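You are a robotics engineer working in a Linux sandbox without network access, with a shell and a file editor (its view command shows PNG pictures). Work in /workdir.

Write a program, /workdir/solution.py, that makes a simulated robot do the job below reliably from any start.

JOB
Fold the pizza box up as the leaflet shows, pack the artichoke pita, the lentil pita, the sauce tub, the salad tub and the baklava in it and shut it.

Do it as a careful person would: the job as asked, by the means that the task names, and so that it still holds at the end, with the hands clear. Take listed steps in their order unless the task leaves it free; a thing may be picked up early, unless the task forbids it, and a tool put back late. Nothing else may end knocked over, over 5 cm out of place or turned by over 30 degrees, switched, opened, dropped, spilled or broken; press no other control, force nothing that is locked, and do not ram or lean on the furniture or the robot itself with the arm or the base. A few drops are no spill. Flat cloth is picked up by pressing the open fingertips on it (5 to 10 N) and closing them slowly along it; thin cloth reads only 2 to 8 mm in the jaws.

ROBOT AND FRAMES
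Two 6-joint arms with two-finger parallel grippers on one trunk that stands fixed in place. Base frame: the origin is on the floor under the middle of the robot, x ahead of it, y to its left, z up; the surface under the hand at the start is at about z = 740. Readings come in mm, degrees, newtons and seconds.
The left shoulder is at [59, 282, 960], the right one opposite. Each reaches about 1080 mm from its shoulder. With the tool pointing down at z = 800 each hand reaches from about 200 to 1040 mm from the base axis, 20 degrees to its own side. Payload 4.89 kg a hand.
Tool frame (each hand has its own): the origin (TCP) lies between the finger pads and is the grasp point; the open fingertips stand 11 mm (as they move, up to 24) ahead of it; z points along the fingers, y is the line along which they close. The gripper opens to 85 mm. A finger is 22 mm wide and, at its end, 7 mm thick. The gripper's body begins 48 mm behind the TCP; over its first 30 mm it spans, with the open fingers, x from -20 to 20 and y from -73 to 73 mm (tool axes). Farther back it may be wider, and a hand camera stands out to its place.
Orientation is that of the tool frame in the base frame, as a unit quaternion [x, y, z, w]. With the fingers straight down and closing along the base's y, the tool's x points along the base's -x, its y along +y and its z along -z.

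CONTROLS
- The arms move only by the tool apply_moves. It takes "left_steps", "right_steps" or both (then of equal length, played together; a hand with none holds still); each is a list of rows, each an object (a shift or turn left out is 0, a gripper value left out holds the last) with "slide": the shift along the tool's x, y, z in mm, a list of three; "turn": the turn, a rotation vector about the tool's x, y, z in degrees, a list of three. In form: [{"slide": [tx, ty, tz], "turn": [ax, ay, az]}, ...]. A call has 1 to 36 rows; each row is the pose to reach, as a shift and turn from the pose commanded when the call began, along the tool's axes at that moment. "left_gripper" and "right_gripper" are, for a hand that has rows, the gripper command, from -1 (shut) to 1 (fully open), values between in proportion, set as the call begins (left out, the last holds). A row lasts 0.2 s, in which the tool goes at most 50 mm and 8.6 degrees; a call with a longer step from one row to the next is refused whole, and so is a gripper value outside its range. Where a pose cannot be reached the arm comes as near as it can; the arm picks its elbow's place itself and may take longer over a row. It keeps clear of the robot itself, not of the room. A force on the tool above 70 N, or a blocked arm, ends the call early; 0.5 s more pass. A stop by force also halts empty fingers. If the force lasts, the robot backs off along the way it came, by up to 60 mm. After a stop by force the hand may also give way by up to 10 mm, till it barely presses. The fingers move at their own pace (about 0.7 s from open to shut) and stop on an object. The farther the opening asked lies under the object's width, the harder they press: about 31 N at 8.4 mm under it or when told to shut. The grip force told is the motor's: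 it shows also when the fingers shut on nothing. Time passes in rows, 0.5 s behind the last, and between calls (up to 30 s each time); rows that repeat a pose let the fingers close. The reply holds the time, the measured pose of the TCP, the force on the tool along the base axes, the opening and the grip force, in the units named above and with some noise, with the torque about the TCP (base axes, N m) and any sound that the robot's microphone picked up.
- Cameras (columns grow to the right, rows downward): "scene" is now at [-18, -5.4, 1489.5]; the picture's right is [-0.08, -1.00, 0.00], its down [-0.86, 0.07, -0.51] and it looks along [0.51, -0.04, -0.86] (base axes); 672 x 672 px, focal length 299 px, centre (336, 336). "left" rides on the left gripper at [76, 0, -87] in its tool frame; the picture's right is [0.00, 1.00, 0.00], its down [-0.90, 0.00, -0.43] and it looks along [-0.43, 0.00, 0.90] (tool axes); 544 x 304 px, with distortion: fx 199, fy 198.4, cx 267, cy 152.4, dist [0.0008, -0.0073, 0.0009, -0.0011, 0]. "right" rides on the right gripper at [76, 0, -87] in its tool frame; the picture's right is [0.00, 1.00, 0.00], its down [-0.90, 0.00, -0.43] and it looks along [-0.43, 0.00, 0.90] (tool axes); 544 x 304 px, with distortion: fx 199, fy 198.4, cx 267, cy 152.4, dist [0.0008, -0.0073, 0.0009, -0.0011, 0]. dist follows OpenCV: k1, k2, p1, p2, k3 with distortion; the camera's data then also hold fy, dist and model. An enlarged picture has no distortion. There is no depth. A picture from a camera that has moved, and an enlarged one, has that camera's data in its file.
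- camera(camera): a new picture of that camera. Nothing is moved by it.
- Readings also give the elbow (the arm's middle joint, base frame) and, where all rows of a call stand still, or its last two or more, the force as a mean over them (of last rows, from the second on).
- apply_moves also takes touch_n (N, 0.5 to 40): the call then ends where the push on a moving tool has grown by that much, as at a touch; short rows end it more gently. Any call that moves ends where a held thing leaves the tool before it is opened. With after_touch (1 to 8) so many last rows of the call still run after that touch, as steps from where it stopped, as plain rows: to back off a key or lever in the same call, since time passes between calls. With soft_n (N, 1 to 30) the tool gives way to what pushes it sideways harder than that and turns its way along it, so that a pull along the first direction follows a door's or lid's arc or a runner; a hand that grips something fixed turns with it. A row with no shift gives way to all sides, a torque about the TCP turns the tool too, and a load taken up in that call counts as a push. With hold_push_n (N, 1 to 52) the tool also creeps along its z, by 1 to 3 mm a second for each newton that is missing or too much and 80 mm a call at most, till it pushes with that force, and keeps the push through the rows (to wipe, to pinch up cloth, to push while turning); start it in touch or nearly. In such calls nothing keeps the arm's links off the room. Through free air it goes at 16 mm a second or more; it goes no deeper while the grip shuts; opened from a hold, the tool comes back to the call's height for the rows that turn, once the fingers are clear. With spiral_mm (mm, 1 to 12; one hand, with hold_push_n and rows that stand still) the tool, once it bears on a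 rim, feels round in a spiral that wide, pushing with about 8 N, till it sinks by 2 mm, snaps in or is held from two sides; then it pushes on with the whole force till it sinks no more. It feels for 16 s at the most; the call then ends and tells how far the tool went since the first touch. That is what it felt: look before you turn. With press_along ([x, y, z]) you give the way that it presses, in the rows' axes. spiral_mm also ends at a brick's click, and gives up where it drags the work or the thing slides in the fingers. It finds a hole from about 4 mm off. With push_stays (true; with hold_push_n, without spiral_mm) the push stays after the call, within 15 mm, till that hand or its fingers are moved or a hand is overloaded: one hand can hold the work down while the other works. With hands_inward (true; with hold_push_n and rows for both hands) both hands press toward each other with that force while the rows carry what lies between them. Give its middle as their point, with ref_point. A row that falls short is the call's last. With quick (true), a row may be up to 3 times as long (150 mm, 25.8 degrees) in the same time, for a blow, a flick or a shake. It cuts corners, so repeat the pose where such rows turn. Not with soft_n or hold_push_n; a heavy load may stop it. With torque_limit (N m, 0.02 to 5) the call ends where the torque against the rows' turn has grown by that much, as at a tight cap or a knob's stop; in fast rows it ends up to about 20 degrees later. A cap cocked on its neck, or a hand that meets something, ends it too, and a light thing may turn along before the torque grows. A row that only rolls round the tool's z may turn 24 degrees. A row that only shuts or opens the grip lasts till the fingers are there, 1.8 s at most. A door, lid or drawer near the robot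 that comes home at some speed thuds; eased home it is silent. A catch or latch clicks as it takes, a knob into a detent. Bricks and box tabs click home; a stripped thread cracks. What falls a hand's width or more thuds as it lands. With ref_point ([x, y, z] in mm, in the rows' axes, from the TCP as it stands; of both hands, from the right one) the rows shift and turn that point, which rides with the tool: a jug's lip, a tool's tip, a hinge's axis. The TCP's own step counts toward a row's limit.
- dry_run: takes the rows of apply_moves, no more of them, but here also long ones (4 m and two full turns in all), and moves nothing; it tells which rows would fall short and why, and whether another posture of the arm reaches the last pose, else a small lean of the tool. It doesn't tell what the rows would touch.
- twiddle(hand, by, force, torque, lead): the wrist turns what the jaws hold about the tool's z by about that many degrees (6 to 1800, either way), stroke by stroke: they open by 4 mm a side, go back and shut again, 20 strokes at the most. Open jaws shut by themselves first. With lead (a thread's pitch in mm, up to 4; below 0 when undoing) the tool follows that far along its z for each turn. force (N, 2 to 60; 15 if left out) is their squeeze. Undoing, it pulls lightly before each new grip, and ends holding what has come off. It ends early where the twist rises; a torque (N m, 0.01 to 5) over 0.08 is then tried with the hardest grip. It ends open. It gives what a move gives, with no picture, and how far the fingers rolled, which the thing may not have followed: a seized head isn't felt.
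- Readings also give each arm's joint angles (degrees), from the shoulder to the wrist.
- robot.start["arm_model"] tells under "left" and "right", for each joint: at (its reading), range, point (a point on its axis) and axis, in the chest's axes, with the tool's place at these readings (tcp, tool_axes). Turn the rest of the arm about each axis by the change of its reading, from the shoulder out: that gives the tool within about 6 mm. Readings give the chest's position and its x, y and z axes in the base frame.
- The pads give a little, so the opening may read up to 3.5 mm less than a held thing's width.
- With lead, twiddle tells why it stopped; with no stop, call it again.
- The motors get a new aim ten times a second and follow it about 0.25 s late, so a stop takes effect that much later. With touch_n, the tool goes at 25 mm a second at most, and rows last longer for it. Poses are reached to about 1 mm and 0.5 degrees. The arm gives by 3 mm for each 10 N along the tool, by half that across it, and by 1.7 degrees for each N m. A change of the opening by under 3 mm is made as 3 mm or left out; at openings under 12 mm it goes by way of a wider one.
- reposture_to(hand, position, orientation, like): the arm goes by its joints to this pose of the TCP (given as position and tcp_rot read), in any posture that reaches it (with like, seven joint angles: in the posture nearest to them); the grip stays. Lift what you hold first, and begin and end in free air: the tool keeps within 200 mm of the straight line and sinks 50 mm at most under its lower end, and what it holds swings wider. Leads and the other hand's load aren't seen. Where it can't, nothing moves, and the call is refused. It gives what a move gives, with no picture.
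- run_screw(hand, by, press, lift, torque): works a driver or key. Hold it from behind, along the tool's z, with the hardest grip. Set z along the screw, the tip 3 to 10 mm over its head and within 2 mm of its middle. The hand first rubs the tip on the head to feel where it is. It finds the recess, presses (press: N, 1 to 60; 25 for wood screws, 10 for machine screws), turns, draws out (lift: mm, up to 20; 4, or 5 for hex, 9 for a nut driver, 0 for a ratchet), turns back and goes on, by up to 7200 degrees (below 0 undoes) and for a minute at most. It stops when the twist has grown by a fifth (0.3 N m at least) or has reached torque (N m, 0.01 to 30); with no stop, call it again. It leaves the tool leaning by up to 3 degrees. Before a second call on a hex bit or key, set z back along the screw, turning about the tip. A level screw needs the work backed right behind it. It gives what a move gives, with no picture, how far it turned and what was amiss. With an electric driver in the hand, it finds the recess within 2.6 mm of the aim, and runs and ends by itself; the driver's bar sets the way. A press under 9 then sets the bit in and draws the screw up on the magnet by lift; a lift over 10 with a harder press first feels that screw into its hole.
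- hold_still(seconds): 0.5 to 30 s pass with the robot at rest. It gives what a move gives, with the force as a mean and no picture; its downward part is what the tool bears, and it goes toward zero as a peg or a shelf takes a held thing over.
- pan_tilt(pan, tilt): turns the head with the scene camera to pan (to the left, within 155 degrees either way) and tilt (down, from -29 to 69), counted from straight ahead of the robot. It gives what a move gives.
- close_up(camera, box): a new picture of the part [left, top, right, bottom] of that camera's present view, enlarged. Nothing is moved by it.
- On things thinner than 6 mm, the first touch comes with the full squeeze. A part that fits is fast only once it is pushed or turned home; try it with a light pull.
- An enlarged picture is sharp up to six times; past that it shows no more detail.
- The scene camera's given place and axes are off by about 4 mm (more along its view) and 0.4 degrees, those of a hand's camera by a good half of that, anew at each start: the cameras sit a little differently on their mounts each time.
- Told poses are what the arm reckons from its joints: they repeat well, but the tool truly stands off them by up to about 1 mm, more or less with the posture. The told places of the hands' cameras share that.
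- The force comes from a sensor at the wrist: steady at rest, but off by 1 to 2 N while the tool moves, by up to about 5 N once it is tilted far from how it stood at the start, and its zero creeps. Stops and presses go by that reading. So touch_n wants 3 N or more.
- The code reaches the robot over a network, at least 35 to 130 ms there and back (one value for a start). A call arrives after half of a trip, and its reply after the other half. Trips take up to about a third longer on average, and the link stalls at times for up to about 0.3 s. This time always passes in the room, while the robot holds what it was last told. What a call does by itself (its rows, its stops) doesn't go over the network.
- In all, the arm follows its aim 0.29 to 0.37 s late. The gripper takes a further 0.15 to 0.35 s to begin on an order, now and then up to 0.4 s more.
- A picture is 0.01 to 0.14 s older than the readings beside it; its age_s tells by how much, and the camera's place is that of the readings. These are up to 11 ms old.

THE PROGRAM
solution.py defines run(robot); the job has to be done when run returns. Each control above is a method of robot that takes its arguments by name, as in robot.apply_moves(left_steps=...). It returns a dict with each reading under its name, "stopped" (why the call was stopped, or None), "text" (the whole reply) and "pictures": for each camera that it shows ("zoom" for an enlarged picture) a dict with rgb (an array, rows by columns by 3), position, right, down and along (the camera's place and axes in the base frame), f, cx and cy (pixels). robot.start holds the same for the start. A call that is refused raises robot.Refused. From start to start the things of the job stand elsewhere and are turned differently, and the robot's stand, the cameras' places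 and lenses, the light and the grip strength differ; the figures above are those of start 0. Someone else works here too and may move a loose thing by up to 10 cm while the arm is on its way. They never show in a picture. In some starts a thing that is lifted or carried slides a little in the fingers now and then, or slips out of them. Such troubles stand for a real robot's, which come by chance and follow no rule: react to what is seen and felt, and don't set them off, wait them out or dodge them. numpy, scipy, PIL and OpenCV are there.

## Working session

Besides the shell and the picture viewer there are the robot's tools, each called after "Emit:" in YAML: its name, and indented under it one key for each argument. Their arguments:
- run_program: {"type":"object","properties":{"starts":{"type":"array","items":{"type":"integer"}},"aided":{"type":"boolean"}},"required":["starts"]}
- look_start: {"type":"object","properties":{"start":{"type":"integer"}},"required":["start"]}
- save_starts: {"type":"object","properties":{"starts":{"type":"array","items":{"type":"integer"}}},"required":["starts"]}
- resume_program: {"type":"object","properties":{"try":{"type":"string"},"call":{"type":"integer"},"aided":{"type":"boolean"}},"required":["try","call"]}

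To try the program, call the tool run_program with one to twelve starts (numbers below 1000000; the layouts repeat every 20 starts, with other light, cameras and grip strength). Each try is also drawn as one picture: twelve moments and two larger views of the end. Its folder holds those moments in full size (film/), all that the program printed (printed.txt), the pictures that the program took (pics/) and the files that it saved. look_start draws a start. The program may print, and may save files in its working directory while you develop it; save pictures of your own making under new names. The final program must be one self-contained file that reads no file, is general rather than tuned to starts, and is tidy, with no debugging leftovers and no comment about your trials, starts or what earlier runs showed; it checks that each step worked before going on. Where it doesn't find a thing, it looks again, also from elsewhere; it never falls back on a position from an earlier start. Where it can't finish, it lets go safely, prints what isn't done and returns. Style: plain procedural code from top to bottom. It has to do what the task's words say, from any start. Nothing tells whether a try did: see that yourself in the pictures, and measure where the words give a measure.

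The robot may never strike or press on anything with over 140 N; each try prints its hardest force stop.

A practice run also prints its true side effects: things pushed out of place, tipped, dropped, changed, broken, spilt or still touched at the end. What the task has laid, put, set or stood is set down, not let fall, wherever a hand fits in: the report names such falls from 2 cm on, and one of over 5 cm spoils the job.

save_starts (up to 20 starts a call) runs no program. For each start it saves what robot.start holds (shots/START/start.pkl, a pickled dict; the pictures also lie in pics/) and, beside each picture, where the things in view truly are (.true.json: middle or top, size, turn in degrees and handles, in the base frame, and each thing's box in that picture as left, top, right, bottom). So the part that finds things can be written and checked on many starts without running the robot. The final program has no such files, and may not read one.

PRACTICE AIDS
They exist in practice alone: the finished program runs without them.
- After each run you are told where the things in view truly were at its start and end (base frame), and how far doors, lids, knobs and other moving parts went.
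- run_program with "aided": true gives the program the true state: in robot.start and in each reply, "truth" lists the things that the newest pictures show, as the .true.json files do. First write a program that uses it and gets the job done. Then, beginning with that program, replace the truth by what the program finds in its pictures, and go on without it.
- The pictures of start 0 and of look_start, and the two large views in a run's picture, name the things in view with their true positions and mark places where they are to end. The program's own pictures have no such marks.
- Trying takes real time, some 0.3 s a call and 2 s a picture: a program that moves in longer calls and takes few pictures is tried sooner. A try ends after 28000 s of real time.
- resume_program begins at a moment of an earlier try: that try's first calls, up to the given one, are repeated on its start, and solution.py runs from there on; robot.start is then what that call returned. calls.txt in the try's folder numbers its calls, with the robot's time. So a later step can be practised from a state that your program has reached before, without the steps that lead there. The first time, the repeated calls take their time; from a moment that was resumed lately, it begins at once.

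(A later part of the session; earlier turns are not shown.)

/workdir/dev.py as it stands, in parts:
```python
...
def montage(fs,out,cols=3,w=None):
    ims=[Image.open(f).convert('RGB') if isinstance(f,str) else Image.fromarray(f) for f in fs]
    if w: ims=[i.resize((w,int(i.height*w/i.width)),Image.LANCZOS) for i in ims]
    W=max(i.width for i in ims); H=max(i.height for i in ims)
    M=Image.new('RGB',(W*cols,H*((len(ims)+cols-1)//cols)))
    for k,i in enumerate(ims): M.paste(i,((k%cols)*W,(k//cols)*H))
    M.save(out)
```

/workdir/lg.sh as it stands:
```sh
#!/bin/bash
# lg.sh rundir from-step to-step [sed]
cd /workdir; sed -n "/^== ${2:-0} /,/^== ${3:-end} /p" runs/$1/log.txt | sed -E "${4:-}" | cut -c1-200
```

Emit:
run_program:
  starts: [27,46,29,57]
  aided: true

```text
start 27: the program ran to its end; ended at 402 s after 187 calls; force stops 0; side effects: none; picture: runs/041_start27/film.png
truly, at the start (base frame, mm): pizza box middle [399.0, 198.0, 741.0], turned -7.0 degrees; artichoke pita middle [368.0, -64.0, 753.0], turned -79.0 degrees; pizza box inside top [400.0, 199.0, 743.0], turned -7.0 degrees; lentil pita middle [548.0, -67.0, 753.0], turned 171.0 degrees; sauce tub middle [358.0, -173.0, 754.0], turned 29.0 degrees; salad tub middle [571.0, -164.0, 754.0], turned 65.0 degrees; baklava middle [241.0, 3.0, 752.0], turned -9.0 degrees; box leaflet middle [689.0, 309.0, 873.0], turned -88.0 degrees; pizza box right side middle [527.0, 182.0, 741.0], turned to 0.0 degrees (shut 90.0, open 0.0); pizza box right back ear middle [543.0, 313.0, 741.0], turned to 0.0 degrees (shut 90.0, open 0.0); pizza box back wall middle [416.0, 330.0, 741.0], turned to -0.0 degrees (shut 90.0, open 0.0); slotted comb middle [514.0, -415.0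, 764.0], turned -90.0 degrees; pizza box right front ear middle [510.0, 50.0, 741.0], turned to -0.0 degrees (shut 90.0, open 0.0); pizza box right lid wing middle [550.0, 446.0, 741.0], turned to 0.0 degrees (shut 90.0, open 0.0); slotted comb middle [466.0, -415.0, 764.0], turned -90.0 degrees; comb holder middle [490.0, -415.0, 749.0], turned -90.0 degrees
truly, at the end (base frame, mm): pizza box middle [442.0, 148.0, 741.0], turned -2.0 degrees; artichoke pita middle [368.0, -64.0, 753.0], turned -79.0 degrees; pizza box inside top [442.0, 149.0, 743.0], turned -2.0 degrees; lentil pita middle [548.0, -67.0, 753.0], turned 171.0 degrees; sauce tub middle [358.0, -173.0, 754.0], turned 29.0 degrees; salad tub middle [571.0, -164.0, 754.0], turned 65.0 degrees; baklava middle [241.0, 3.0, 752.0], turned -9.0 degrees; pizza box wall top middle [439.0, 44.0, 795.0], turned to 81.4 degrees (shut 90.0, open 0.0); pizza box inner wall middle [439.0, 48.0, 769.0], turned to 97.8 degrees (shut 90.0, open 0.0); pizza box front wall middle [438.0, 41.0, 768.0], turned to 89.5 degrees (shut 90.0, open 0.0); pizza box left side middle [340.0, 151.0, 768.0], turned to 88.8 degrees (shut 90.0, open 0.0); pizza box right side middle [543.0, 144.0, 768.0], turned to 91.3 degrees (shut 90.0, open 0.0); pizza box left back ear middle [372.0, 253.0, 769.0], turned to 90.7 degrees (shut 90.0, open 0.0); pizza box right back ear middle [517.0, 247.0, 767.0], turned to 92.2 degrees (shut 90.0, open 0.0); pizza box lid flap middle [453.0, 498.0, 869.0], turned to 28.8 degrees (shut 90.0, open 0.0); pizza box back wall middle [446.0, 279.0, 752.0], turned to 22.5 degrees (shut 90.0, open 0.0)
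truly, parts that move: pizza box right side turns from 90 (shut) to 0 (open) degrees: 0 at the start, 0 to 160.7 on the way, 91.3 at the end; pizza box right back ear turns from 90 (shut) to 0 (open) degrees: 0 at the start, -76.8 to 172 on the way, 92.2 at the end; pizza box back wall turns from 90 (shut) to 0 (open) degrees: -0 at the start, -0.5 to 85.6 on the way, 22.5 at the end; pizza box right front ear turns from 90 (shut) to 0 (open) degrees: -0 at the start, -76.9 to 172 on the way, 89.6 at the end; pizza box right lid wing turns from 90 (shut) to 0 (open) degrees: 0 at the start, 0 to 0.6 on the way, 0.5 at the end; pizza box wall top turns from 90 (shut) to 0 (open) degrees: -0 at the start, -0 to 128.8 on the way, 81.4 at the end; pizza box inner wall turns from 90 (shut) to 0 (open) degrees: 0 at the start, -0.5 to 109.2 on the way, 97.8 at the end; pizza box front wall turns from 90 (shut) to 0 (open) degrees: -0 at the start, -0 to 91.1 on the way, 89.5 at the end
Not done: raising the back wall

start 46: the program ran to its end; ended at 66 s after 28 calls; force stops 4, the hardest at 70 N; side effects: none; picture: runs/041_start46/film.png
truly, at the start (base frame, mm): pizza box middle [433.0, 172.0, 741.0], turned 24.0 degrees; artichoke pita middle [396.0, -131.0, 753.0], turned 29.0 degrees; pizza box inside top [433.0, 173.0, 743.0], turned 24.0 degrees; lentil pita middle [560.0, -93.0, 753.0], turned 3.0 degrees; sauce tub middle [455.0, -248.0, 754.0], turned 166.0 degrees; salad tub middle [294.0, -111.0, 754.0], turned -82.0 degrees; baklava middle [566.0, -201.0, 752.0], turned 34.0 degrees; box leaflet middle [737.0, 129.0, 873.0], turned -89.0 degrees; pizza box right front ear middle [604.0, 102.0, 741.0], turned to -0.0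 degrees (shut 90.0, open 0.0); pizza box right side middle [550.0, 224.0, 741.0], turned to 0.0 degrees (shut 90.0, open 0.0); pizza box front wall middle [488.0, 50.0, 741.0], turned to -0.0 degrees (shut 90.0, open 0.0); pizza box wall top middle [500.0, 22.0, 741.0], turned to -0.0 degrees (shut 90.0, open 0.0); pizza box inner wall middle [512.0, -4.0, 741.0], turned to 0.0 degrees (shut 90.0, open 0.0); slotted comb middle [564.0, -515.0, 764.0], turned -90.0 degrees; pizza box right back ear middle [496.0, 345.0, 741.0], turned to 0.0 degrees (shut 90.0, open 0.0); slotted comb middle [516.0, -515.0, 764.0], turned -90.0 degrees
truly, at the end (base frame, mm): pizza box middle [430.0, 191.0, 741.0], turned 7.0 degrees; artichoke pita middle [396.0, -131.0, 753.0], turned 29.0 degrees; pizza box inside top [429.0, 193.0, 743.0], turned 7.0 degrees; lentil pita middle [560.0, -93.0, 753.0], turned 3.0 degrees; sauce tub middle [455.0, -248.0, 754.0], turned 166.0 degrees; salad tub middle [294.0, -111.0, 754.0], turned -82.0 degrees; baklava middle [566.0, -201.0, 752.0], turned 34.0 degrees; pizza box right lid wing middle [515.0, 468.0, 742.0], turned to 0.8 degrees (shut 90.0, open 0.0); pizza box lid middle [398.0, 451.0, 741.0], turned to 0.0 degrees (shut 90.0, open 0.0); pizza box front wall middle [446.0, 59.0, 742.0], turned to 0.2 degrees (shut 90.0, open 0.0); pizza box lid flap middle [383.0, 573.0, 742.0], turned to 0.4 degrees (shut 90.0, open 0.0); pizza box wall top middle [449.0, 29.0, 742.0], turned to -0.0 degrees (shut 90.0, open 0.0); pizza box left side middle [302.0, 176.0, 742.0], turned to 0.2 degrees (shut 90.0, open 0.0); pizza box left front ear middle [319.0, 44.0, 742.0], turned to 0.1 degrees (shut 90.0, open 0.0); pizza box inner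 wall middle [453.0, 0.0, 742.0], turned to -0.0 degrees (shut 90.0, open 0.0); pizza box right side middle [557.0, 207.0, 742.0], turned to 0.1 degrees (shut 90.0, open 0.0)
truly, parts that move: pizza box right front ear turns from 90 (shut) to 0 (open) degrees: -0 at the start, -0 to -0 on the way, -0 at the end; pizza box right side turns from 90 (shut) to 0 (open) degrees: 0 at the start, 0 to 0.1 on the way, 0.1 at the end; pizza box front wall turns from 90 (shut) to 0 (open) degrees: -0 at the start, -0 to 0.6 on the way, 0.2 at the end; pizza box wall top turns from 90 (shut) to 0 (open) degrees: -0 at the start, -0 to -0 on the way, -0 at the end; pizza box inner wall turns from 90 (shut) to 0 (open) degrees: 0 at the start, 0 to 0 on the way, -0 at the end; pizza box right back ear turns from 90 (shut) to 0 (open) degrees: 0 at the start, 0 to 0.1 on the way, 0.1 at the end; pizza box lid turns from 90 (shut) to 0 (open) degrees: 0 at the start, 0 to 0 on the way, 0 at the end; pizza box right lid wing turns from 90 (shut) to 0 (open) degrees: 0 at the start, 0 to 0.8 on the way, 0.8 at the end
Trouble: stopped in row 7 (left hand): the force on the tool passed its limit at 70 N (the readings are from after the stop); the commanded pose is now the measured one
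Trouble: stopped in row 7 (left hand): the force on the tool passed its limit at 70 N (the readings are from after the stop); the commanded pose is now the measured one
Trouble: stopped in row 11 (left hand): the force on the tool passed its limit at 70 N (the readings are from after the stop); the commanded pose is now the measured one
Trouble: stopped in row 6 (left hand): the force on the tool passed its limit at 70 N (the readings are from after the stop); the commanded pose is now the measured one
Not done: laying the blank square

start 29: the program ran to its end; ended at 377 s after 167 calls; force stops 0; side effects: none; picture: runs/041_start29/film.png
truly, at the start (base frame, mm): pizza box middle [708.0, 218.0, 741.0], turned 24.0 degrees; artichoke pita middle [701.0, -125.0, 753.0], turned -57.0 degrees; pizza box inside top [707.0, 219.0, 743.0], turned 24.0 degrees; lentil pita middle [902.0, -81.0, 753.0], turned -22.0 degrees; sauce tub middle [555.0, -202.0, 754.0], turned -31.0 degrees; salad tub middle [651.0, -234.0, 754.0], turned -158.0 degrees; baklava middle [884.0, -206.0, 752.0], turned -54.0 degrees; pizza box left side middle [591.0, 166.0, 741.0], turned to 0.0 degrees (shut 90.0, open 0.0); medium divider middle [680.0, -365.0, 782.0], turned 0.0 degrees; tall divider middle [680.0, -405.0, 790.0], turned 0.0 degrees; pizza box left front ear middle [645.0, 45.0, 741.0], turned to 0.0 degrees (shut 90.0, open 0.0); pizza box left back ear middle [537.0, 287.0, 741.0], turned to 0.0 degrees (shut 90.0, open 0.0); short divider middle [680.0, -445.0, 774.0], turned 0.0 degrees; short divider middle [680.0, -485.0, 774.0], turned 0.0 degrees; divider holder middle [680.0, -465.0, 753.0], turned -90.0 degrees; tall divider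 middle [680.0, -525.0, 790.0], turned 0.0 degrees
truly, at the end (base frame, mm): pizza box middle [715.0, 59.0, 741.0], turned -1.0 degrees; artichoke pita middle [701.0, -125.0, 753.0], turned -57.0 degrees; pizza box inside top [715.0, 60.0, 743.0], turned -1.0 degrees; lentil pita middle [902.0, -81.0, 753.0], turned -22.0 degrees; sauce tub middle [555.0, -202.0, 754.0], turned -31.0 degrees; salad tub middle [651.0, -234.0, 754.0], turned -158.0 degrees; baklava middle [884.0, -206.0, 752.0], turned -54.0 degrees; pizza box wall top middle [713.0, -45.0, 795.0], turned to 80.7 degrees (shut 90.0, open 0.0); pizza box inner wall middle [713.0, -41.0, 770.0], turned to 98.4 degrees (shut 90.0, open 0.0); pizza box left side middle [613.0, 61.0, 768.0], turned to 89.2 degrees (shut 90.0, open 0.0); pizza box right side middle [816.0, 56.0, 768.0], turned to 89.8 degrees (shut 90.0, open 0.0); pizza box left back ear middle [645.0, 163.0, 768.0], turned to 90.6 degrees (shut 90.0, open 0.0); pizza box right back ear middle [789.0, 160.0, 768.0], turned to 90.7 degrees (shut 90.0, open 0.0); pizza box lid flap middle [723.0, 408.0, 871.0], turned to 30.1 degrees (shut 90.0, open 0.0); pizza box back wall middle [718.0, 189.0, 753.0], turned to 25.3 degrees (shut 90.0, open 0.0); pizza box lid middle [720.0, 305.0, 808.0], turned to 0.5 degrees (shut 90.0, open 0.0)
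truly, parts that move: pizza box left side turns from 90 (shut) to 0 (open) degrees: 0 at the start, 0 to 160.2 on the way, 89.2 at the end; pizza box left front ear turns from 90 (shut) to 0 (open) degrees: 0 at the start, -75.2 to 172 on the way, 89.6 at the end; pizza box left back ear turns from 90 (shut) to 0 (open) degrees: 0 at the start, -75.1 to 172 on the way, 90.6 at the end; pizza box wall top turns from 90 (shut) to 0 (open) degrees: -0 at the start, -0 to 123.5 on the way, 80.7 at the end; pizza box front wall turns from 90 (shut) to 0 (open) degrees: -0 at the start, -0 to 90.9 on the way, 89.5 at the end; pizza box inner wall turns from 90 (shut) to 0 (open) degrees: -0 at the start, -0.5 to 108.9 on the way, 98.4 at the end; pizza box lid turns from 90 (shut) to 0 (open) degrees: 0 at the start, -0.2 to 0.5 on the way, 0.5 at the end; pizza box right lid wing turns from 90 (shut) to 0 (open) degrees: 0 at the start, 0 to 0.4 on the way, 0.4 at the end
Not done: raising the back wall

start 57: the program ran to its end; ended at 175 s after 78 calls; force stops 4, the hardest at 70 N; side effects: none; picture: runs/041_start57/film.png
truly, at the start (base frame, mm): pizza box middle [473.0, 303.0, 741.0], turned 9.0 degrees; artichoke pita middle [312.0, -40.0, 753.0], turned -105.0 degrees; pizza box inside top [472.0, 305.0, 743.0], turned 9.0 degrees; lentil pita middle [549.0, 27.0, 753.0], turned 178.0 degrees; sauce tub middle [326.0, -154.0, 754.0], turned 28.0 degrees; salad tub middle [429.0, -34.0, 754.0], turned 99.0 degrees; baklava middle [652.0, -83.0, 752.0], turned 173.0 degrees; box leaflet middle [745.0, 224.0, 873.0], turned -91.0 degrees; pizza box right side middle [599.0, 324.0, 741.0], turned to 0.0 degrees (shut 90.0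, open 0.0); pizza box right back ear middle [577.0, 455.0, 741.0], turned to 0.0 degrees (shut 90.0, open 0.0); pizza box back wall middle [451.0, 435.0, 741.0], turned to -0.0 degrees (shut 90.0, open 0.0); pizza box right front ear middle [621.0, 193.0, 741.0], turned to -0.0 degrees (shut 90.0, open 0.0); pizza box front wall middle [494.0, 172.0, 741.0], turned to -0.0 degrees (shut 90.0, open 0.0); medium divider middle [380.0, -315.0, 782.0], turned 0.0 degrees; pizza box wall top middle [499.0, 142.0, 741.0], turned to -0.0 degrees (shut 90.0, open 0.0); pizza box right lid wing middle [546.0, 584.0, 741.0], turned to 0.0 degrees (shut 90.0, open 0.0)
truly, at the end (base frame, mm): pizza box middle [428.0, 183.0, 742.0], turned -3.0 degrees; artichoke pita middle [298.0, -50.0, 753.0], turned -104.0 degrees; pizza box inside top [428.0, 185.0, 743.0], turned -3.0 degrees; lentil pita middle [554.0, -47.0, 753.0], turned -148.0 degrees; sauce tub middle [326.0, -154.0, 754.0], turned 28.0 degrees; salad tub middle [427.0, -58.0, 754.0], turned 117.0 degrees; baklava middle [652.0, -83.0, 752.0], turned 173.0 degrees; pizza box left front ear middle [348.0, 84.0, 772.0], turned to 90.9 degrees (shut 90.0, open 0.0); pizza box right front ear middle [500.0, 77.0, 772.0], turned to 90.3 degrees (shut 90.0, open 0.0); pizza box front wall middle [422.0, 50.0, 742.0], turned to 0.0 degrees (shut 90.0, open 0.0); pizza box inner wall middle [420.0, -9.0, 742.0], turned to -0.0 degrees (shut 90.0, open 0.0); pizza box wall top middle [421.0, 20.0, 742.0], turned to 0.0 degrees (shut 90.0, open 0.0); pizza box left side middle [323.0, 188.0, 768.0], turned to 82.3 degrees (shut 90.0, open 0.0); pizza box right side middle [533.0, 178.0, 768.0], turned to 82.1 degrees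 (shut 90.0, open 0.0); medium divider middle [380.0, -315.0, 782.0], turned 0.0 degrees; pizza box back wall middle [434.0, 316.0, 742.0], turned to 0.1 degrees (shut 90.0, open 0.0)
truly, parts that move: pizza box right side turns from 90 (shut) to 0 (open) degrees: 0 at the start, 0 to 160.7 on the way, 82.1 at the end; pizza box right back ear turns from 90 (shut) to 0 (open) degrees: 0 at the start, -76.6 to 0.3 on the way, -36.4 at the end; pizza box back wall turns from 90 (shut) to 0 (open) degrees: -0 at the start, -0 to 0.2 on the way, 0.1 at the end; pizza box right front ear turns from 90 (shut) to 0 (open) degrees: -0 at the start, -76.7 to 172 on the way, 90.3 at the end; pizza box front wall turns from 90 (shut) to 0 (open) degrees: -0 at the start, -0 to 0.2 on the way, 0 at the end; pizza box wall top turns from 90 (shut) to 0 (open) degrees: -0 at the start, -0 to -0 on the way, 0 at the end; pizza box right lid wing turns from 90 (shut) to 0 (open) degrees: 0 at the start, 0 to 0.2 on the way, 0.2 at the end; pizza box inner wall turns from 90 (shut) to 0 (open) degrees: 0 at the start, 0 to 0 on the way, -0 at the end
Trouble: stopped in row 19 (right hand): the force on the tool passed its limit at 70 N (the readings are from after the stop); the commanded pose is now the measured one
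Trouble: stopped in row 19 (right hand): the force on the tool passed its limit at 70 N (the readings are from after the stop); the commanded pose is now the measured one
Trouble: stopped in row 19 (right hand): the force on the tool passed its limit at 70 N (the readings are from after the stop); the commanded pose is now the measured one
Trouble: stopped in row 19 (right hand): the force on the tool passed its limit at 70 N (the readings are from after the stop); the commanded pose is now the measured one
Not done: raising the front wall
```

```bash
cd /workdir; cat runs/041_start27/log.txt | cut -c1-220 | grep -v '^edge'
```

```text
== 0 finding the blank call 0 t0
fit#7 q0.98 box 399,198,-7.3 err 0.4,0.1,-0.3
mounts [1.4 -4.3 3.7 -0.9 -0.9 -1.1] [0.2 0.7 5.7 -0.6 -2.4 2.9] [-4.5 0.7 -2.1 1.4 1.1 1.1]
== 1 finding the food call 7 t8
see artichoke pita scene 0.69 [368. -62. 753.] y282 err [-0.1 1.5 0. ] 1
see lentil pita scene 0.61 [548. -66. 753.] y171 err [-0.1 1.5 0. ] 0
see sauce tub scene 0.67 [357. -172. 754.] y0 err [-0.6 1. 0. ] 0
see salad tub scene 0.76 [567. -162. 754.] y0 err [-3.6 2.5 0. ] 0
see baklava scene 0.61 [240. 5. 752.] y168 err [-0.6 2. 0. ] -3
== 2 laying the blank square call 7 t8
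place [375. 277.1 740. ] 201.88 585.0 (array([201.9, -236. ]), array([784., 691.]))
slid l[43. 339.9 28.5] F[10.9 -1.2 22.9] w0/16 r[-18.5 -33.4 28.5] F[3.3 -2.5 13.5] w0/16 err 0,-10,2
fit#14 q0.96 box 374,277,-0.6 err -0.0,0.0,0.4
== 3 folding up the far side call 14 t25
pried [1. -0.3 1.2] l[114.2 11.7 73.9] F[13.3 -1.6 11.4] w32/6 fs=60 err 0,0,-1
flat l[51. 11. 43.5] F[6.7 -3. 19.4] w31/3 r[-48.3 0.5 28.2] F[-6.3 -7.9 45.6] w0/16 fbe=-77 ffe=-77 fs=161 err 0,0,-1
shoved r[-48.2 0.5 28.3] F[-3.6 -1.8 15.7] w0/16 fbe=-38 ffe=-38 fs=85 err 0,0,-1
fit#29 q0.95 box 400,279,-0.1 err 0.1,0.9,-0.1 fs=86(85) ffe=-39(-38) fbe=-38(-38)
== 4 folding up the near side call 29 t61
pried [0.9 -0.6 0.9] r[-113.8 -11.2 73.2] F[-12.2 -1.5 12.2] w32/7 ns=60 err 0,0,-0
flat r[-51.3 -11.1 42.6] F[-6.4 -5.2 16.3] w32/4 l[50.4 -3.8 28. ] F[4.8 -1.3 43.2] w0/16 nbe=-75 nfe=-75 ns=160 err 0,0,-0
fit#42 q0.94 box 398,279,-0.2 err -0.5,-0.0,-0.2 ns=84(84) nfe=-35(-36) nbe=-35(-36)
== 5 folding in the far front ear call 42 t88
squeezed r[99.4 -85.3 53.2] F[2. -1.8 1.7] w8/10 ffe=172 fs=90 err 0,0,-0
fit#53 q0.96 box 398,280,-0.2 err -0.1,0.7,-0.2 ffe=91(91)
== 6 folding in the near front ear call 53 t113
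squeezed r[-98.6 -85.5 53. ] F[-0.2 0.1 0.4] w8/19 nfe=172 ns=89 err -1,0,-0
fit#64 q0.96 box 398,280,-0.2 err -0.9,-0.2,-0.2 nfe=92(91)
== 7 raising the front wall call 64 t137
pried [-0.2 0.2 0.6] r[0.2 -198.2 70.5] F[0. -8.2 7.9] w0/16 iw=51 wt=14 err -1,0,-0
iron r[-0.1 -170.8 42. ] F[0.5 -6.1 0.4] w0/16 l[0.1 -124.4 28.5] F[-6.5 1.8 51.4] w0/16 iw=46 wt=78 err -1,0,-0
iron r[0.8 -151. 35.3] F[0.2 -2.1 5.2] w0/16 l[0.7 30.5 28.6] F[-6.5 -5.1 49.6] w0/16 iw=37 wt=129 err -1,0,-0
pinched r[0.4 -164.6 54.2] F[2.8 -1.5 0.3] w3/21 iw=22 wt=65 err -1,0,-0
upright r[0.8 -115.7 102.4] F[1.9 -1.1 -8.4] w3/21 fw=68 iw=10 wt=24 err -1,0,-0
rest r[0.1 -147.4 130. ] F[0. -0.3 -0.1] w60/0 fw=31 iw=18 wt=49 err -1,0,-0
== 8 rolling the inner wall into its slots call 82 t177
again r[0.3 -117.1 72.4] F[1.7 -4.2 2.8] w40/1 fw=83 iw=21 wt=66 err -1,0,-0
roll r[0.3 -113.5 74.1] F[2.5 -4. 2. ] w47/1 fw=83 iw=21 wt=64 err -1,0,-0
roll r[0.2 -107.7 70.2] F[1.3 -1.9 7. ] w45/2 ffe=98 fw=88 iw=27 nfe=99 wt=60 err -1,0,-0
roll r[0.4 -102.8 70.5] F[-0.2 -1.1 16.9] w40/5 ffe=101 fw=91 iw=37 nfe=102 wt=60 err -1,0,-0
again r[0.2 -119.1 71.4] F[0.9 -3.6 0.3] w36/0 fw=78 iw=24 wt=65 err -1,0,-0
roll r[0.2 -115.7 73.5] F[0.7 -2.7 -1.1] w45/1 fw=77 iw=24 wt=65 err -1,0,-0
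roll r[1. -110. 67.8] F[1.8 -1.6 2.8] w41/1 fw=79 iw=27 wt=70 err -1,0,-0
roll r[1. -106.2 64.1] F[1.9 0.3 5. ] w37/2 fs=90 fw=79 iw=33 ns=90 wt=81 err -1,0,-0
roll r[0.8 -101.3 65.1] F[0.4 3. 12.1] w32/6 fs=90 fw=81 iw=58 ns=90 wt=67 err -1,0,-0
 #95 stopped in row 3 (right hand): the held thing left the tool
down r[0.3 -98.2 32.5] F[-0.6 3.4 5.3] w31/2 fs=90 fw=89 iw=63 ns=90 wt=97 err -1,0,-0
pull r[0.6 -99.1 33.4] F[-0.1 7.6 4.5] w19/26 l[1. 30.4 28.7] F[-4.1 -2.3 48.9] w0/15 fs=89 fw=89 iw=90 ns=89 wt=79 err -1,0,-0
pull r[0.6 -103.5 33.2] F[0.2 7.3 5.1] w9/26 l[1.1 30.2 28.7] F[-3.9 -3. 48.9] w0/16 fs=89 fw=90 iw=109 ns=89 wt=71 err -1,0,-0
 #101 heard: click, click
open r[0.3 -103.2 95.8] F[-0.5 -0.4 -0.4] w30/0 fs=89 fw=90 iw=98 ns=89 wt=81 err -2,0,-0
fit#106 q0.96 box 400,281,-0.2 err 0.0,-0.0,-0.2 fw=89(90)
== 9 moving the box up to the food call 106 t218
see artichoke pita right 0.75 [368. -62. 753.] y282 err [-0.1 1.5 0. ] 1
see lentil pita right 0.20 NO
see sauce tub right 0.14 NO
see salad tub right 0.14 NO
see baklava right 0.68 [240. 5. 752.] y171 err [-0.6 2. 0. ] 0
place [385. 159.7 740. ] 201.88 585.0 (array([201.9, -236. ]), array([784., 691.]))
slid l[54.3 299. 28.3] F[2.4 8.8 22. ] w0/16 r[-19.6 -73.9 28.8] F[0.9 3.9 13.4] w0/16 fw=90 iw=98 wt=81 err 0,13,1
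fit#113 q0.98 box 383,164,-0.6 err 0.3,0.4,0.4
== 10 folding in the far back ear call 113 t235
squeezed l[99.1 85.6 52.9] F[4.3 -3. 1. ] w8/21 fbe=172 err 0,0,0
fit#124 q0.98 box 383,165,-0.5 err 0.5,0.9,0.5 fbe=94(93)
== 11 folding in the near back ear call 124 t260
 #125 right hand out of reach, approached as far as the arm can: row 13 (row 13: the arm would meet the other arm; short by 9.0 mm and 3.0 degrees)
squeezed r[-98.6 79.1 52.4] F[0.7 0.2 0.4] w3/0 nbe=-18 err -54,19,1
fit#135 q0.95 box 438,147,-1.9 err -0.5,0.4,0.1 nbe=91(-18)
CHECK FAILED
squeezed r[-99.4 79.4 52.1] F[-2.3 1.6 1.8] w7/20 nbe=172 err -1,0,0
fit#146 q0.97 box 438,148,-1.9 err -0.6,0.8,0.1 nbe=91(91)
== 12 raising the back wall call 146 t304
pried [0.5 -0.2 0.7] l[-18.9 393.6 63.1] F[0.9 8.6 8.4] w0/16 lf=62 err 0,0,0
under l[-19.7 418.1 28.6] F[0.9 0.9 1.3] w0/16 lf=31 err 0,0,0
up l[0. 77.1 293.3] F[1.1 -0.1 2.2] w0/16 bw=82 lf=33 err 0,1,0
fit#159 q0.45 box 442,226,-2.0 err 3.0,79.9,-0.0 bw=42(82)
CHECK FAILED
under l[-19.4 417.5 27.7] F[1. -0.3 1.4] w0/16 bw=16 lf=30 err 0,-2,0
up l[0.4 77.4 292.4] F[0.3 0.4 1. ] w0/16 bw=85 lf=29 err 0,1,0
fit#168 q0.20 box 443,225,-2.3 err 3.6,79.1,-0.3 bw=39(85)
CHECK FAILED
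under l[-18.9 417.8 28.1] F[1. 0.8 1. ] w0/16 bw=16 lf=31 err -1,-3,0
up l[0.2 76.9 292.1] F[0.6 0.4 1.1] w0/20 bw=86 lf=29 err -2,0,0
fit#177 q0.26 box 443,202,-1.6 err 1.8,55.5,0.4 bw=33(86)
CHECK FAILED
under l[-19.8 418.1 28.2] F[1. 1. 1.2] w0/16 bw=16 lf=32 err -2,-4,0
up l[0.2 77.2 292.4] F[1. 0.3 1.1] w0/16 bw=86 lf=29 err -3,0,0
fit#186 q0.25 box 444,199,-1.6 err 1.8,51.1,0.4 bw=34(86)
CHECK FAILED
GAVE UP
```

```bash
cd /workdir; cat runs/041_start46/log.txt | cut -c1-220 | grep -v '^edge'; echo; ./lg.sh 041_start57 0 4 | grep -v '^edge'; ./lg.sh 041_start29 0 3;  ./lg.sh 041_start29 9 end | grep -v '^edge' | head -40; ls runs/041_start27/pics | tail -12
```

```text
== 0 finding the blank call 0 t0
fit#7 q0.99 box 434,172,24.2 err 0.5,-0.3,0.2
mounts [-0.5 0.5 2.1 -0.3 -2. -0.4] [-0.3 -0.4 -1.6 1.3 0.5 1. ] [0.7 0. 2.1 -1.1 1.9 -0.2]
== 1 finding the food call 7 t8
see artichoke pita scene 0.49 [396. -130. 753.] y30 err [0.4 1. 0. ] 1
see lentil pita scene 0.54 [561. -91. 753.] y3 err [1.4 2. 0. ] 0
see sauce tub scene 0.53 [456. -246. 754.] y0 err [1.4 2.5 0. ] 0
see salad tub scene 0.59 [294. -110. 754.] y0 err [0.4 0.5 0. ] 0
see baklava scene 0.45 [569. -199. 752.] y30 err [2.9 2. 0. ] -4
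== 2 laying the blank square call 7 t8
place [423. 189.4 740. ] 254.41 633.0 (array([254.4, -338. ]), array([835., 592.]))
 #9 stopped in row 7 (left hand): the force on the tool passed its limit at 70 N (the readings are from after the stop)
TROUBLE stopped in row 7 (left hand): the force on the tool passed its limit at 70 N (the readings are from after the stop); the commanded pose is now the measured one
fit#13 q0.97 box 434,178,21.0 err 0.8,-0.1,-0.0
place [423. 189.4 740. ] 254.41 633.0 (array([254.4, -338. ]), array([835., 592.]))
 #15 stopped in row 7 (left hand): the force on the tool passed its limit at 70 N (the readings are from after the stop)
TROUBLE stopped in row 7 (left hand): the force on the tool passed its limit at 70 N (the readings are from after the stop); the commanded pose is now the measured one
fit#19 q0.98 box 433,183,18.1 err 0.4,-0.0,0.1
place [423. 189.4 740. ] 254.41 633.0 (array([254.4, -338. ]), array([835., 592.]))
 #21 stopped in row 11 (left hand): the force on the tool passed its limit at 70 N (the readings are from after the stop)
TROUBLE stopped in row 11 (left hand): the force on the tool passed its limit at 70 N (the readings are from after the stop); the commanded pose is now the measured one
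fit#25 q0.98 box 431,191,8.7 err 0.8,-0.2,-0.3
place [423. 189.4 740. ] 254.41 633.0 (array([254.4, -338. ]), array([835., 592.]))
 #27 stopped in row 6 (left hand): the force on the tool passed its limit at 70 N (the readings are from after the stop)
TROUBLE stopped in row 6 (left hand): the force on the tool passed its limit at 70 N (the readings are from after the stop); the commanded pose is now the measured one
GAVE UP

== 0 finding the blank call 0 t0
fit#7 q0.97 box 472,303,9.6 err -0.6,-0.1,0.6
mounts [1. 0.3 1.5 -1.3 -2.9 -0.1] [-2.8 0.4 2.5 1.9 0. -1.9] [2.3 -1.2 0.5 -1.1 1.7 0.3]
== 1 finding the food call 7 t8
see artichoke pita scene 0.65 [312. -40. 753.] y255 err [0.3 0. 0. ] 0
see lentil pita scene 0.56 [549. 29. 753.] y177 err [0.3 2. 0. ] -1
see sauce tub scene 0.62 [327. -152. 754.] y0 err [1.3 1.5 0. ] 0
see salad tub scene 0.76 [428. -34. 754.] y0 err [-1.2 0. 0. ] 0
see baklava scene 0.74 [656. -82. 752.] y171 err [3.8 1. 0. ] -2
== 2 laying the blank square call 7 t8
place [432. 180. 740.] 251.32 642.0 (array([251.3, -239. ]), array([838., 498.]))
slid l[63.9 294.8 28.1] F[-3.6 9.1 20.2] w0/32 r[-26.7 -73.9 29. ] F[2. 5.3 14.6] w0/32 err 5,17,2
fit#14 q0.99 box 429,181,-2.5 err 0.4,0.4,0.5
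== 3 folding up the far side call 14 t26
pried [-0.8 0.1 -0.4] l[114. 11. 73.1] F[10.7 0.5 9.9] w32/6 fs=60 err 0,0,1
flat l[51.5 10.9 42.1] F[5.1 -1.3 19.8] w32/4 r[-49. -0.8 28.3] F[-6.5 -5.3 44.6] w0/32 fbe=-77 ffe=-77 fs=161 err 0,0,1
fit#26 q0.99 box 429,182,-2.4 err 0.2,-0.3,0.6 fs=85(84) ffe=-38(-37) fbe=-35(-37)
== 4 folding up the near side call 26 t54
== 0 finding the blank call 0 t0
fit#7 q0.98 box 708,217,23.9 err -0.3,-0.7,-0.1
mounts [-0.1 0.8 0.2 -0.1 -2.4 0.1] [1.1 1.5 4.9 -0.3 1.5 -1.4] [0.3 0.4 1.6 -0.3 1. 1.9]
== 1 finding the food call 7 t8
see artichoke pita scene 0.43 [701. -126. 753.] y303 err [-0.4 -0.5 0. ] 0
see lentil pita scene 0.35 NO
see lentil pita left 0.16 NO
see lentil pita right 0.13 NO
see lentil pita left 0.15 NO
see lentil pita right 0.69 [902. -82. 753.] y339 err [-0.4 -1. 0. ] 1
see sauce tub scene 0.49 [554. -202. 754.] y0 err [-1.4 0. 0. ] 0
see salad tub scene 0.66 [647. -234. 754.] y0 err [-4.4 0.5 0. ] 0
see baklava scene 0.64 [879. -205. 752.] y132 err [-4.9 1. 0. ] 6
== 2 laying the blank square call 7 t8
place [717. 169.2 740. ] 551.0500000000001 927.0 (array([551.1, -290. ]), array([1132., 640.]))
slid l[90.4 304.1 27.8] F[-6.6 3.9 17.4] w0/16 r[-18.5 -57.7 28.9] F[0.9 2.2 12.5] w0/16 err 0,3,-2
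fit#14 q1.00 box 718,170,2.0 err -0.3,-0.2,0.0
== 3 folding up the far side call 14 t27
== 9 moving the box up to the food call 97 t210
see artichoke pita right 0.83 [701. -126. 753.] y303 err [-0.4 -0.5 0. ] 0
see lentil pita right 0.14 NO
see sauce tub right 0.17 NO
see salad tub right 0.35 NO
see baklava right 0.63 [882. -206. 752.] y129 err [-1.9 -0.5 0. ] 3
place [716.1 62.2 740. ] 551.0500000000001 927.0 (array([551.1, -290. ]), array([1132., 640.]))
slid l[57.1 298. 28. ] F[0.3 4.7 15.5] w0/22 r[-21.8 -71.8 28.9] F[-1.2 3.6 13.6] w0/16 ffe=90 fw=90 iw=99 wt=80 err 3,18,1
fit#104 q0.99 box 711,59,-0.9 err -0.8,-0.7,0.1 ffe=95(90)
== 10 folding in the far back ear call 104 t227
squeezed l[99.2 85.8 52.5] F[1.5 -0.8 1.7] w8/11 fbe=172 ffe=90 err 0,0,0
fit#115 q0.99 box 712,60,-0.9 err -0.5,-0.3,0.1 ffe=95(90) fbe=92(91)
== 11 folding in the near back ear call 115 t252
squeezed r[-99.4 78.9 53.5] F[-2.7 -0.8 1.1] w7/17 nbe=172 err 0,0,0
fit#126 q1.00 box 712,59,-0.9 err 0.1,-0.7,0.1 ffe=95(90) nbe=88(91)
== 12 raising the back wall call 126 t276
pried [0.3 -0.4 0.4] l[-19.3 391.7 63.6] F[2. 7.2 6.7] w0/16 lf=65 err 0,0,0
under l[-19.8 418. 28. ] F[0.7 1.1 2.4] w0/16 lf=32 err 0,-1,0
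up l[0.6 77.3 292.3] F[1.7 0.4 2. ] w0/16 bw=86 ffe=90 lf=34 err 0,0,0
fit#139 q1.00 box 712,58,-1.0 err -1.3,-0.3,-0.0 bw=21(86) lf=28(34) ffe=95(90)
CHECK FAILED
under l[-19.8 417.5 27.8] F[1.2 -0.1 1.8] w0/16 bw=17 lf=32 err -1,-5,-0
up l[0.6 77.7 293. ] F[1.1 -0.1 2.2] w0/16 bw=88 ffe=90 lf=30 err -1,0,-0
fit#148 q0.99 box 712,58,-1.2 err -1.7,0.0,-0.2 bw=22(88) ffe=95(90)
CHECK FAILED
under l[-19.9 417.7 27.9] F[0.8 -0.2 2.6] w0/19 bw=17 lf=32 err -1,-5,-0
up l[-0.2 78.3 293.2] F[0.8 0.4 2. ] w0/16 bw=89 ffe=90 lf=30 err -1,0,-0
fit#157 q0.23 box 715,109,-1.6 err 0.6,50.3,-0.6 bw=34(89) ffe=95(90)
CHECK FAILED
under l[-19.6 418.4 28.2] F[1.8 0.9 1.8] w0/19 bw=20 lf=32 err -2,-7,-0
up l[-0.1 77.8 292.8] F[0.6 -0.1 1.7] w0/16 bw=89 ffe=90 lf=30 err -2,0,-0
fit#166 q0.22 box 716,111,-1.7 err 0.8,52.5,-0.7 bw=34(89) ffe=95(90)
CHECK FAILED
GAVE UP
177_left.json
177_left.png
178_right.json
178_right.png
193_left.json
193_left.png
203_left.json
203_left.png
213_left.json
213_left.png
223_left.json
223_left.png
```

```bash
cd /workdir; ls runs/041_start46 runs/041_start46/film; sed -n 8,11p runs/041_start46/calls.txt | cut -c1-600; cat runs/041_start46/printed.txt | tail -5; cat dev.py; cat vt.py
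```

```text
runs/041_start46:
calls.txt
film
film.png
fit_13.json
fit_19.json
fit_25.json
fit_7.json
log.txt
pics
printed.txt
solution.py
state_7.pkl
truth_1.json
truth_12.json
truth_13.json
truth_18.json
truth_19.json
truth_24.json
truth_25.json
truth_3.json
truth_4.json
truth_6.json
truth_7.json

runs/041_start46/film:
00_0s.png
01_0s.png
02_8s.png
03_14s.png
04_24s.png
05_30s.png
06_40s.png
07_45s.png
08_51s.png
09_56s.png
10_62s.png
11_66s.png
8 14.3 s apply_moves
9 16.1 s apply_moves
10 18.8 s apply_moves
11 24.0 s apply_moves
Trouble: stopped in row 7 (left hand): the force on the tool passed its limit at 70 N (the readings are from after the stop); the commanded pose is now the measured one
Trouble: stopped in row 7 (left hand): the force on the tool passed its limit at 70 N (the readings are from after the stop); the commanded pose is now the measured one
Trouble: stopped in row 11 (left hand): the force on the tool passed its limit at 70 N (the readings are from after the stop); the commanded pose is now the measured one
Trouble: stopped in row 6 (left hand): the force on the tool passed its limit at 70 N (the readings are from after the stop); the commanded pose is now the measured one
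Not done: laying the blank square
import json, numpy as np, cv2, glob
from PIL import Image
def load(p):
    p=p.replace('.png','').replace('.json','')
    d=json.load(open(p+'.json')); d={k:(np.array(v) if isinstance(v,list) else v) for k,v in d.items()}
    d['rgb']=np.array(Image.open(p+'.png').convert('RGB')); return d
def proj(c,P):
    P=np.asarray(P,float)-c['position']
    z=P@c['along']; x=P@c['right']/z; y=P@c['down']/z
    if c.get('dist') is not None:
        k1,k2,p1,p2,k3=c['dist']; r=x*x+y*y; g=1+k1*r+k2*r*r+k3*r**3
        x,y=x*g+2*p1*x*y+p2*(r+2*x*x), y*g+p1*(r+2*y*y)+2*p2*x*y
    return np.stack([c['cx']+c['f']*x,c['cy']+c.get('fy',c['f'])*y],-1)
def rect(c,o,yaw,z,xr,yr,s):
    a=np.radians(yaw); ex=np.array([np.cos(a),np.sin(a),0]); ey=np.array([-np.sin(a),np.cos(a),0])
    X,Y=np.meshgrid(np.arange(xr[1],xr[0],-1/s),np.arange(yr[1],yr[0],-1/s),indexing='ij')
    P=np.array([o[0],o[1],z])+X[...,None]*ex+Y[...,None]*ey
    uv=(proj(c,P)-0.5).astype(np.float32)
    return cv2.remap(c['rgb'],uv[...,0],uv[...,1],cv2.INTER_CUBIC)
def montage(fs,out,cols=3,w=None):
    ims=[Image.open(f).convert('RGB') if isinstance(f,str) else Image.fromarray(f) for f in fs]
    if w: ims=[i.resize((w,int(i.height*w/i.width)),Image.LANCZOS) for i in ims]
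    W=max(i.width for i in ims); H=max(i.height for i in ims)
    M=Image.new('RGB',(W*cols,H*((len(ims)+cols-1)//cols)))
    for k,i in enumerate(ims): M.paste(i,((k%cols)*W,(k//cols)*H))
    M.save(out)
"""offline helpers for vision tests"""
import numpy as np, cv2, dev, ds, time
for f in ('base','model','see','find'): exec(open('/workdir/src/%s.py'%f).read())
np.set_printoptions(precision=1,suppress=True,linewidth=200)
TN={'pizza box right side':'far side','pizza box left side':'near side','pizza box right back ear':'far back ear','pizza box left back ear':'near back ear','pizza box right front ear':'far front ear','pizza box left front ear':'near front ear','pizza box right lid wing':'far wing','pizza box left lid wing':'near wing'}
def tname(k): return TN.get(k,k[10:])
def view(p):
    return view_of(p.split('_')[-1][:-4],dev.load(p))
def draw(v,solids,scale=2,rgb=None):
    im=rgb if rgb is not None else np.uint8(np.dstack([127+120*v['tone']]*3))
    im=cv2.resize(im,None,fx=scale,fy=scale,interpolation=cv2.INTER_CUBIC)
    for s in solids:
        cv2.polylines(im,[cv2.convexHull(np.int32(((project(v,s)+.5)*scale-.5)*16))],True,(255,0,0),1,cv2.LINE_AA,4)
    return im
def true_guess(truths,old={}):
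    g=dict(old)
    for t in truths:
        for k,v in t.items():
            if k.startswith('pizza box ') and 'now' in v: g[tname(k)]=v['now']
            if k=='pizza box': g.update(x=v['centre'][0],y=v['centre'][1],yaw=v['yaw'])
    return g
def looks(pat):
    R=ds.runs(pat); out=[]; g={}; run=None
    for k,r in enumerate(R):
        if r[0]!=run: g={}; run=r[0]
        g=true_guess([r[3]['truth']],g)
        if k and r[2].endswith('right.png') and R[k-1][2].endswith('left.png') and R[k-1][1]==r[1]-1: out.append((r[0],r[1],[R[k-1][2],r[2]],g))
    return out
```

View /workdir/runs/041_start46/film.png

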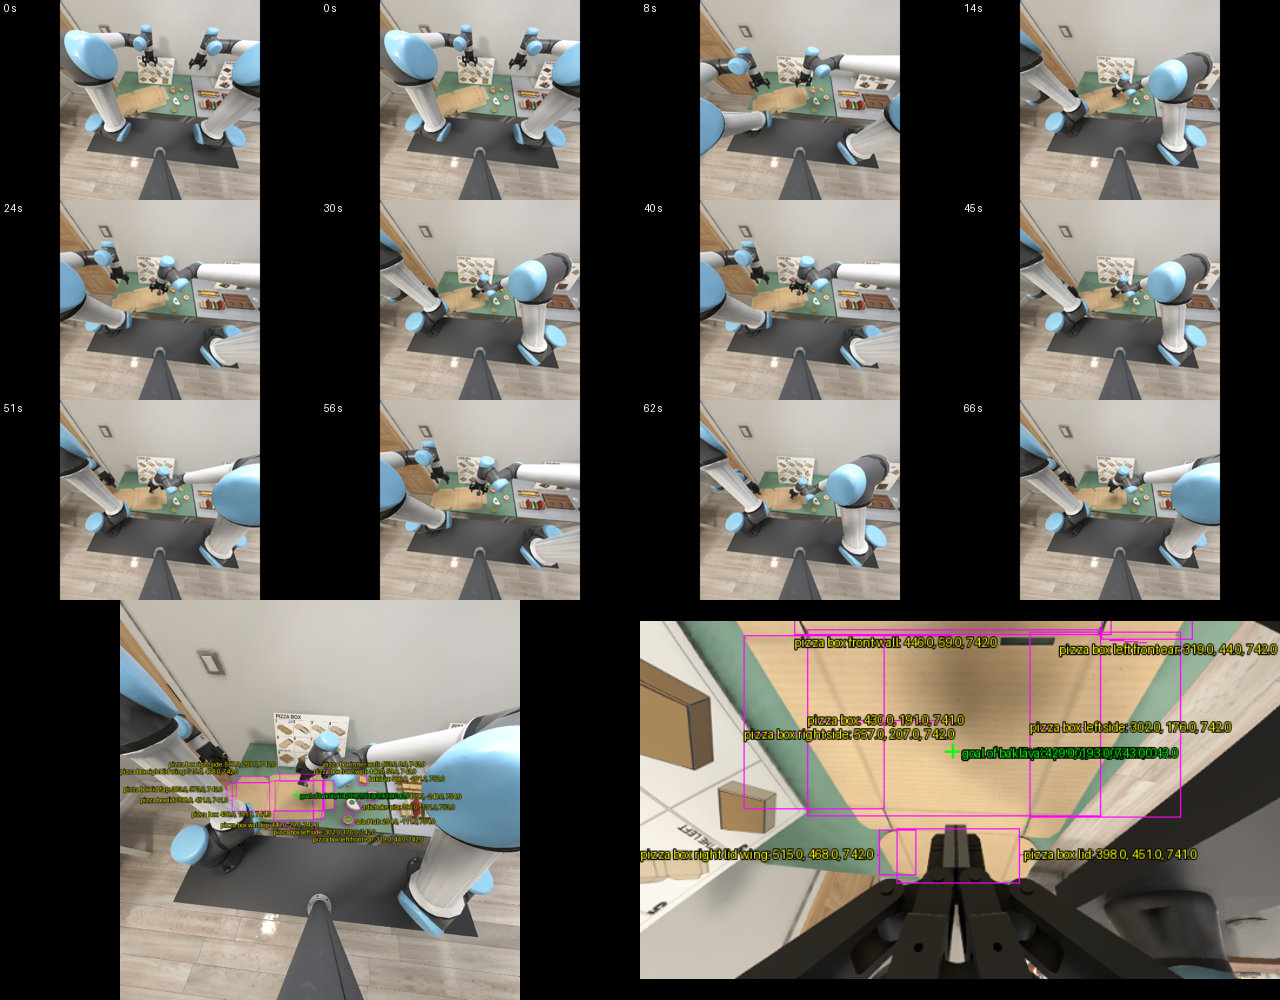

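```bash
cd /workdir; python3 -c "
import dev
from PIL import Image
a=Image.open('runs/041_start46/film/03_14s.png'); print(a.size)
dev.montage(['runs/041_start46/film/03_14s.png','runs/041_start46/film/05_30s.png'],'pics/m.png',2)
"; cat kin.py | head -60; cat mk.sh
```

```text
(640, 400)
"""Offline arm model: IK and capsule clearances."""
import numpy as np
from scipy.spatial.transform import Rotation as Rot
def ik(hand,p,R):
    m=1 if hand=='left' else -1
    base=np.array([60,420*m,960.]); z=R[:,2]
    w=p-242*z                      # wrist centre
    d=w-base; r2=d[0]**2+d[1]**2
    if r2<138**2: return None
    h=np.arctan2(d[1],d[0])+m*np.arcsin(137.5/np.sqrt(r2))
    u=np.array([np.cos(h),np.sin(h),0]); n=np.array([-np.sin(h),np.cos(h),0])
    a=np.cross(z,n); 
    if np.linalg.norm(a)<1e-3: return None
    a/=np.linalg.norm(a)           # wrist2 axis; = u for tool down
    w2=w-100*a; w1=w2+m*n*127
    sh=base-m*n*137.5
    e=w2-sh; X,Z=e@u,e[2]; D=np.hypot(X,Z)
    c=(425**2+392**2-D*D)/(2*425*392)
    if abs(c)>1: return dict(bad='reach %.0f'%D,D=D)
    q4=180-np.degrees(np.arccos(c))
    al=np.arctan2(Z,X)+np.arccos((425**2+D*D-392**2)/(2*425*D))
    el=sh+425*(np.cos(al)*u+np.sin(al)*np.array([0,0,1.]))
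    q7=m*np.degrees(np.arctan2(np.cross(a,-R[:,0])@-z,a@-R[:,0]))
    q6=np.degrees(np.arccos(np.clip(z@n*m,-1,1)))
    bad=None
    if q4>162 or q4<6: bad='elbow %.0f'%q4
    if abs(q7)>173: bad='q7 %.0f'%q7
    if q6<12 or q6>168: bad='q6 %.0f'%q6
    return dict(bad=bad,D=D,q1=np.degrees(h),q4=q4,q6=q6,q7=q7,base=base,sh=sh,el=el,el2=el+m*n*130,w1=w1,w2=w2,w=w,a=a,n=n*m)
def tiplen(w): return 24-57.15*(1-np.sqrt(1-((w/2-6.5)/57.15)**2))
def caps(hand,p,R,w):
    k=ik(hand,p,R); T=lambda x,y,z:p+R@[x,y,z]
    L=tiplen(w); C={}
    for s in (1,-1):
        for x in (-7,7):
            C['pad%d%d'%(s,x)]=(T(x,s*(w/2+3.5),L-4),T(x,s*(w/2+3.5),L-36),4)
        C['fol%d'%s]=(T(0,s*(w/2+8),L-32),T(0,s*(w/2+20),L-52),13)
        C['link%d'%s]=(T(0,s*(w/2+20),L-52),T(0,s*50,-75),15)
    C['palm']=(T(0,-20,-68),T(0,20,-68),20)
    C['body']=(T(0,0,-110),T(0,0,-260),41)
    C['cam']=(T(45,0,-105),T(65,0,-105),24)
    if k and 'w' in k:
        C['w2']=(k['w'],k['w2']-k['a']*18,42); C['w1']=(k['w2'],k['w1']+k['n']*18,42)
        C['fore']=(k['w1'],k['el2'],42); C['elbow']=(k['el2'],k['el']-k['n']*10,60)
        C['upper']=(k['sh'],k['el'],52); C['sh']=(k['sh']-k['n']*10,k['base'],62); C['base']=(k['base'],k['base']-[0,0,160],62)
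    return k,C
def segd(A,B):
    a0=np.array([c[0] for c in A])[:,None];a1=np.array([c[1] for c in A])[:,None];b0=np.array([c[0] for c in B])[None];b1=np.array([c[1] for c in B])[None]
    d1=a1-a0;d2=b1-b0;r=a0-b0
    a=(d1*d1).sum(-1);e=(d2*d2).sum(-1);f=(d2*r).sum(-1);c=(d1*r).sum(-1);b=(d1*d2).sum(-1)
    s=np.clip((b*f-c*e)/(a*e-b*b+1e-9),0,1);t=np.clip((b*s+f)/e,0,1);s=np.clip((b*t-c)/a,0,1)
    return np.linalg.norm(r+d1*s[...,None]-d2*t[...,None],axis=-1)-np.array([c[2] for c in A])[:,None]-np.array([c[2] for c in B])[None]
def closest(A,B):
    D=segd(list(A.values()),list(B.values())); i,j=np.unravel_index(D.argmin(),D.shape)
    return D[i,j],list(A)[i]+'/'+list(B)[j]
def leaflet_clear(C,lf):
    # face leans back from the foot at the front; modelled as a thin board
    c=np.array(lf['centre']); a=np.radians(lf['yaw']+90); ex=np.array([np.cos(a),np.sin(a),0]); ey=np.array([-np.sin(a),np.cos(a),0])
    f=np.array([c[0],c[1],740])-ex*96.5; up=ex*96.5+[0,0,265]; Ln=np.linalg.norm(up); up/=Ln
    best=(1e9,'')
#!/bin/bash
cd /workdir; cat "$@" > solution.py; python3 -m py_compile solution.py
```

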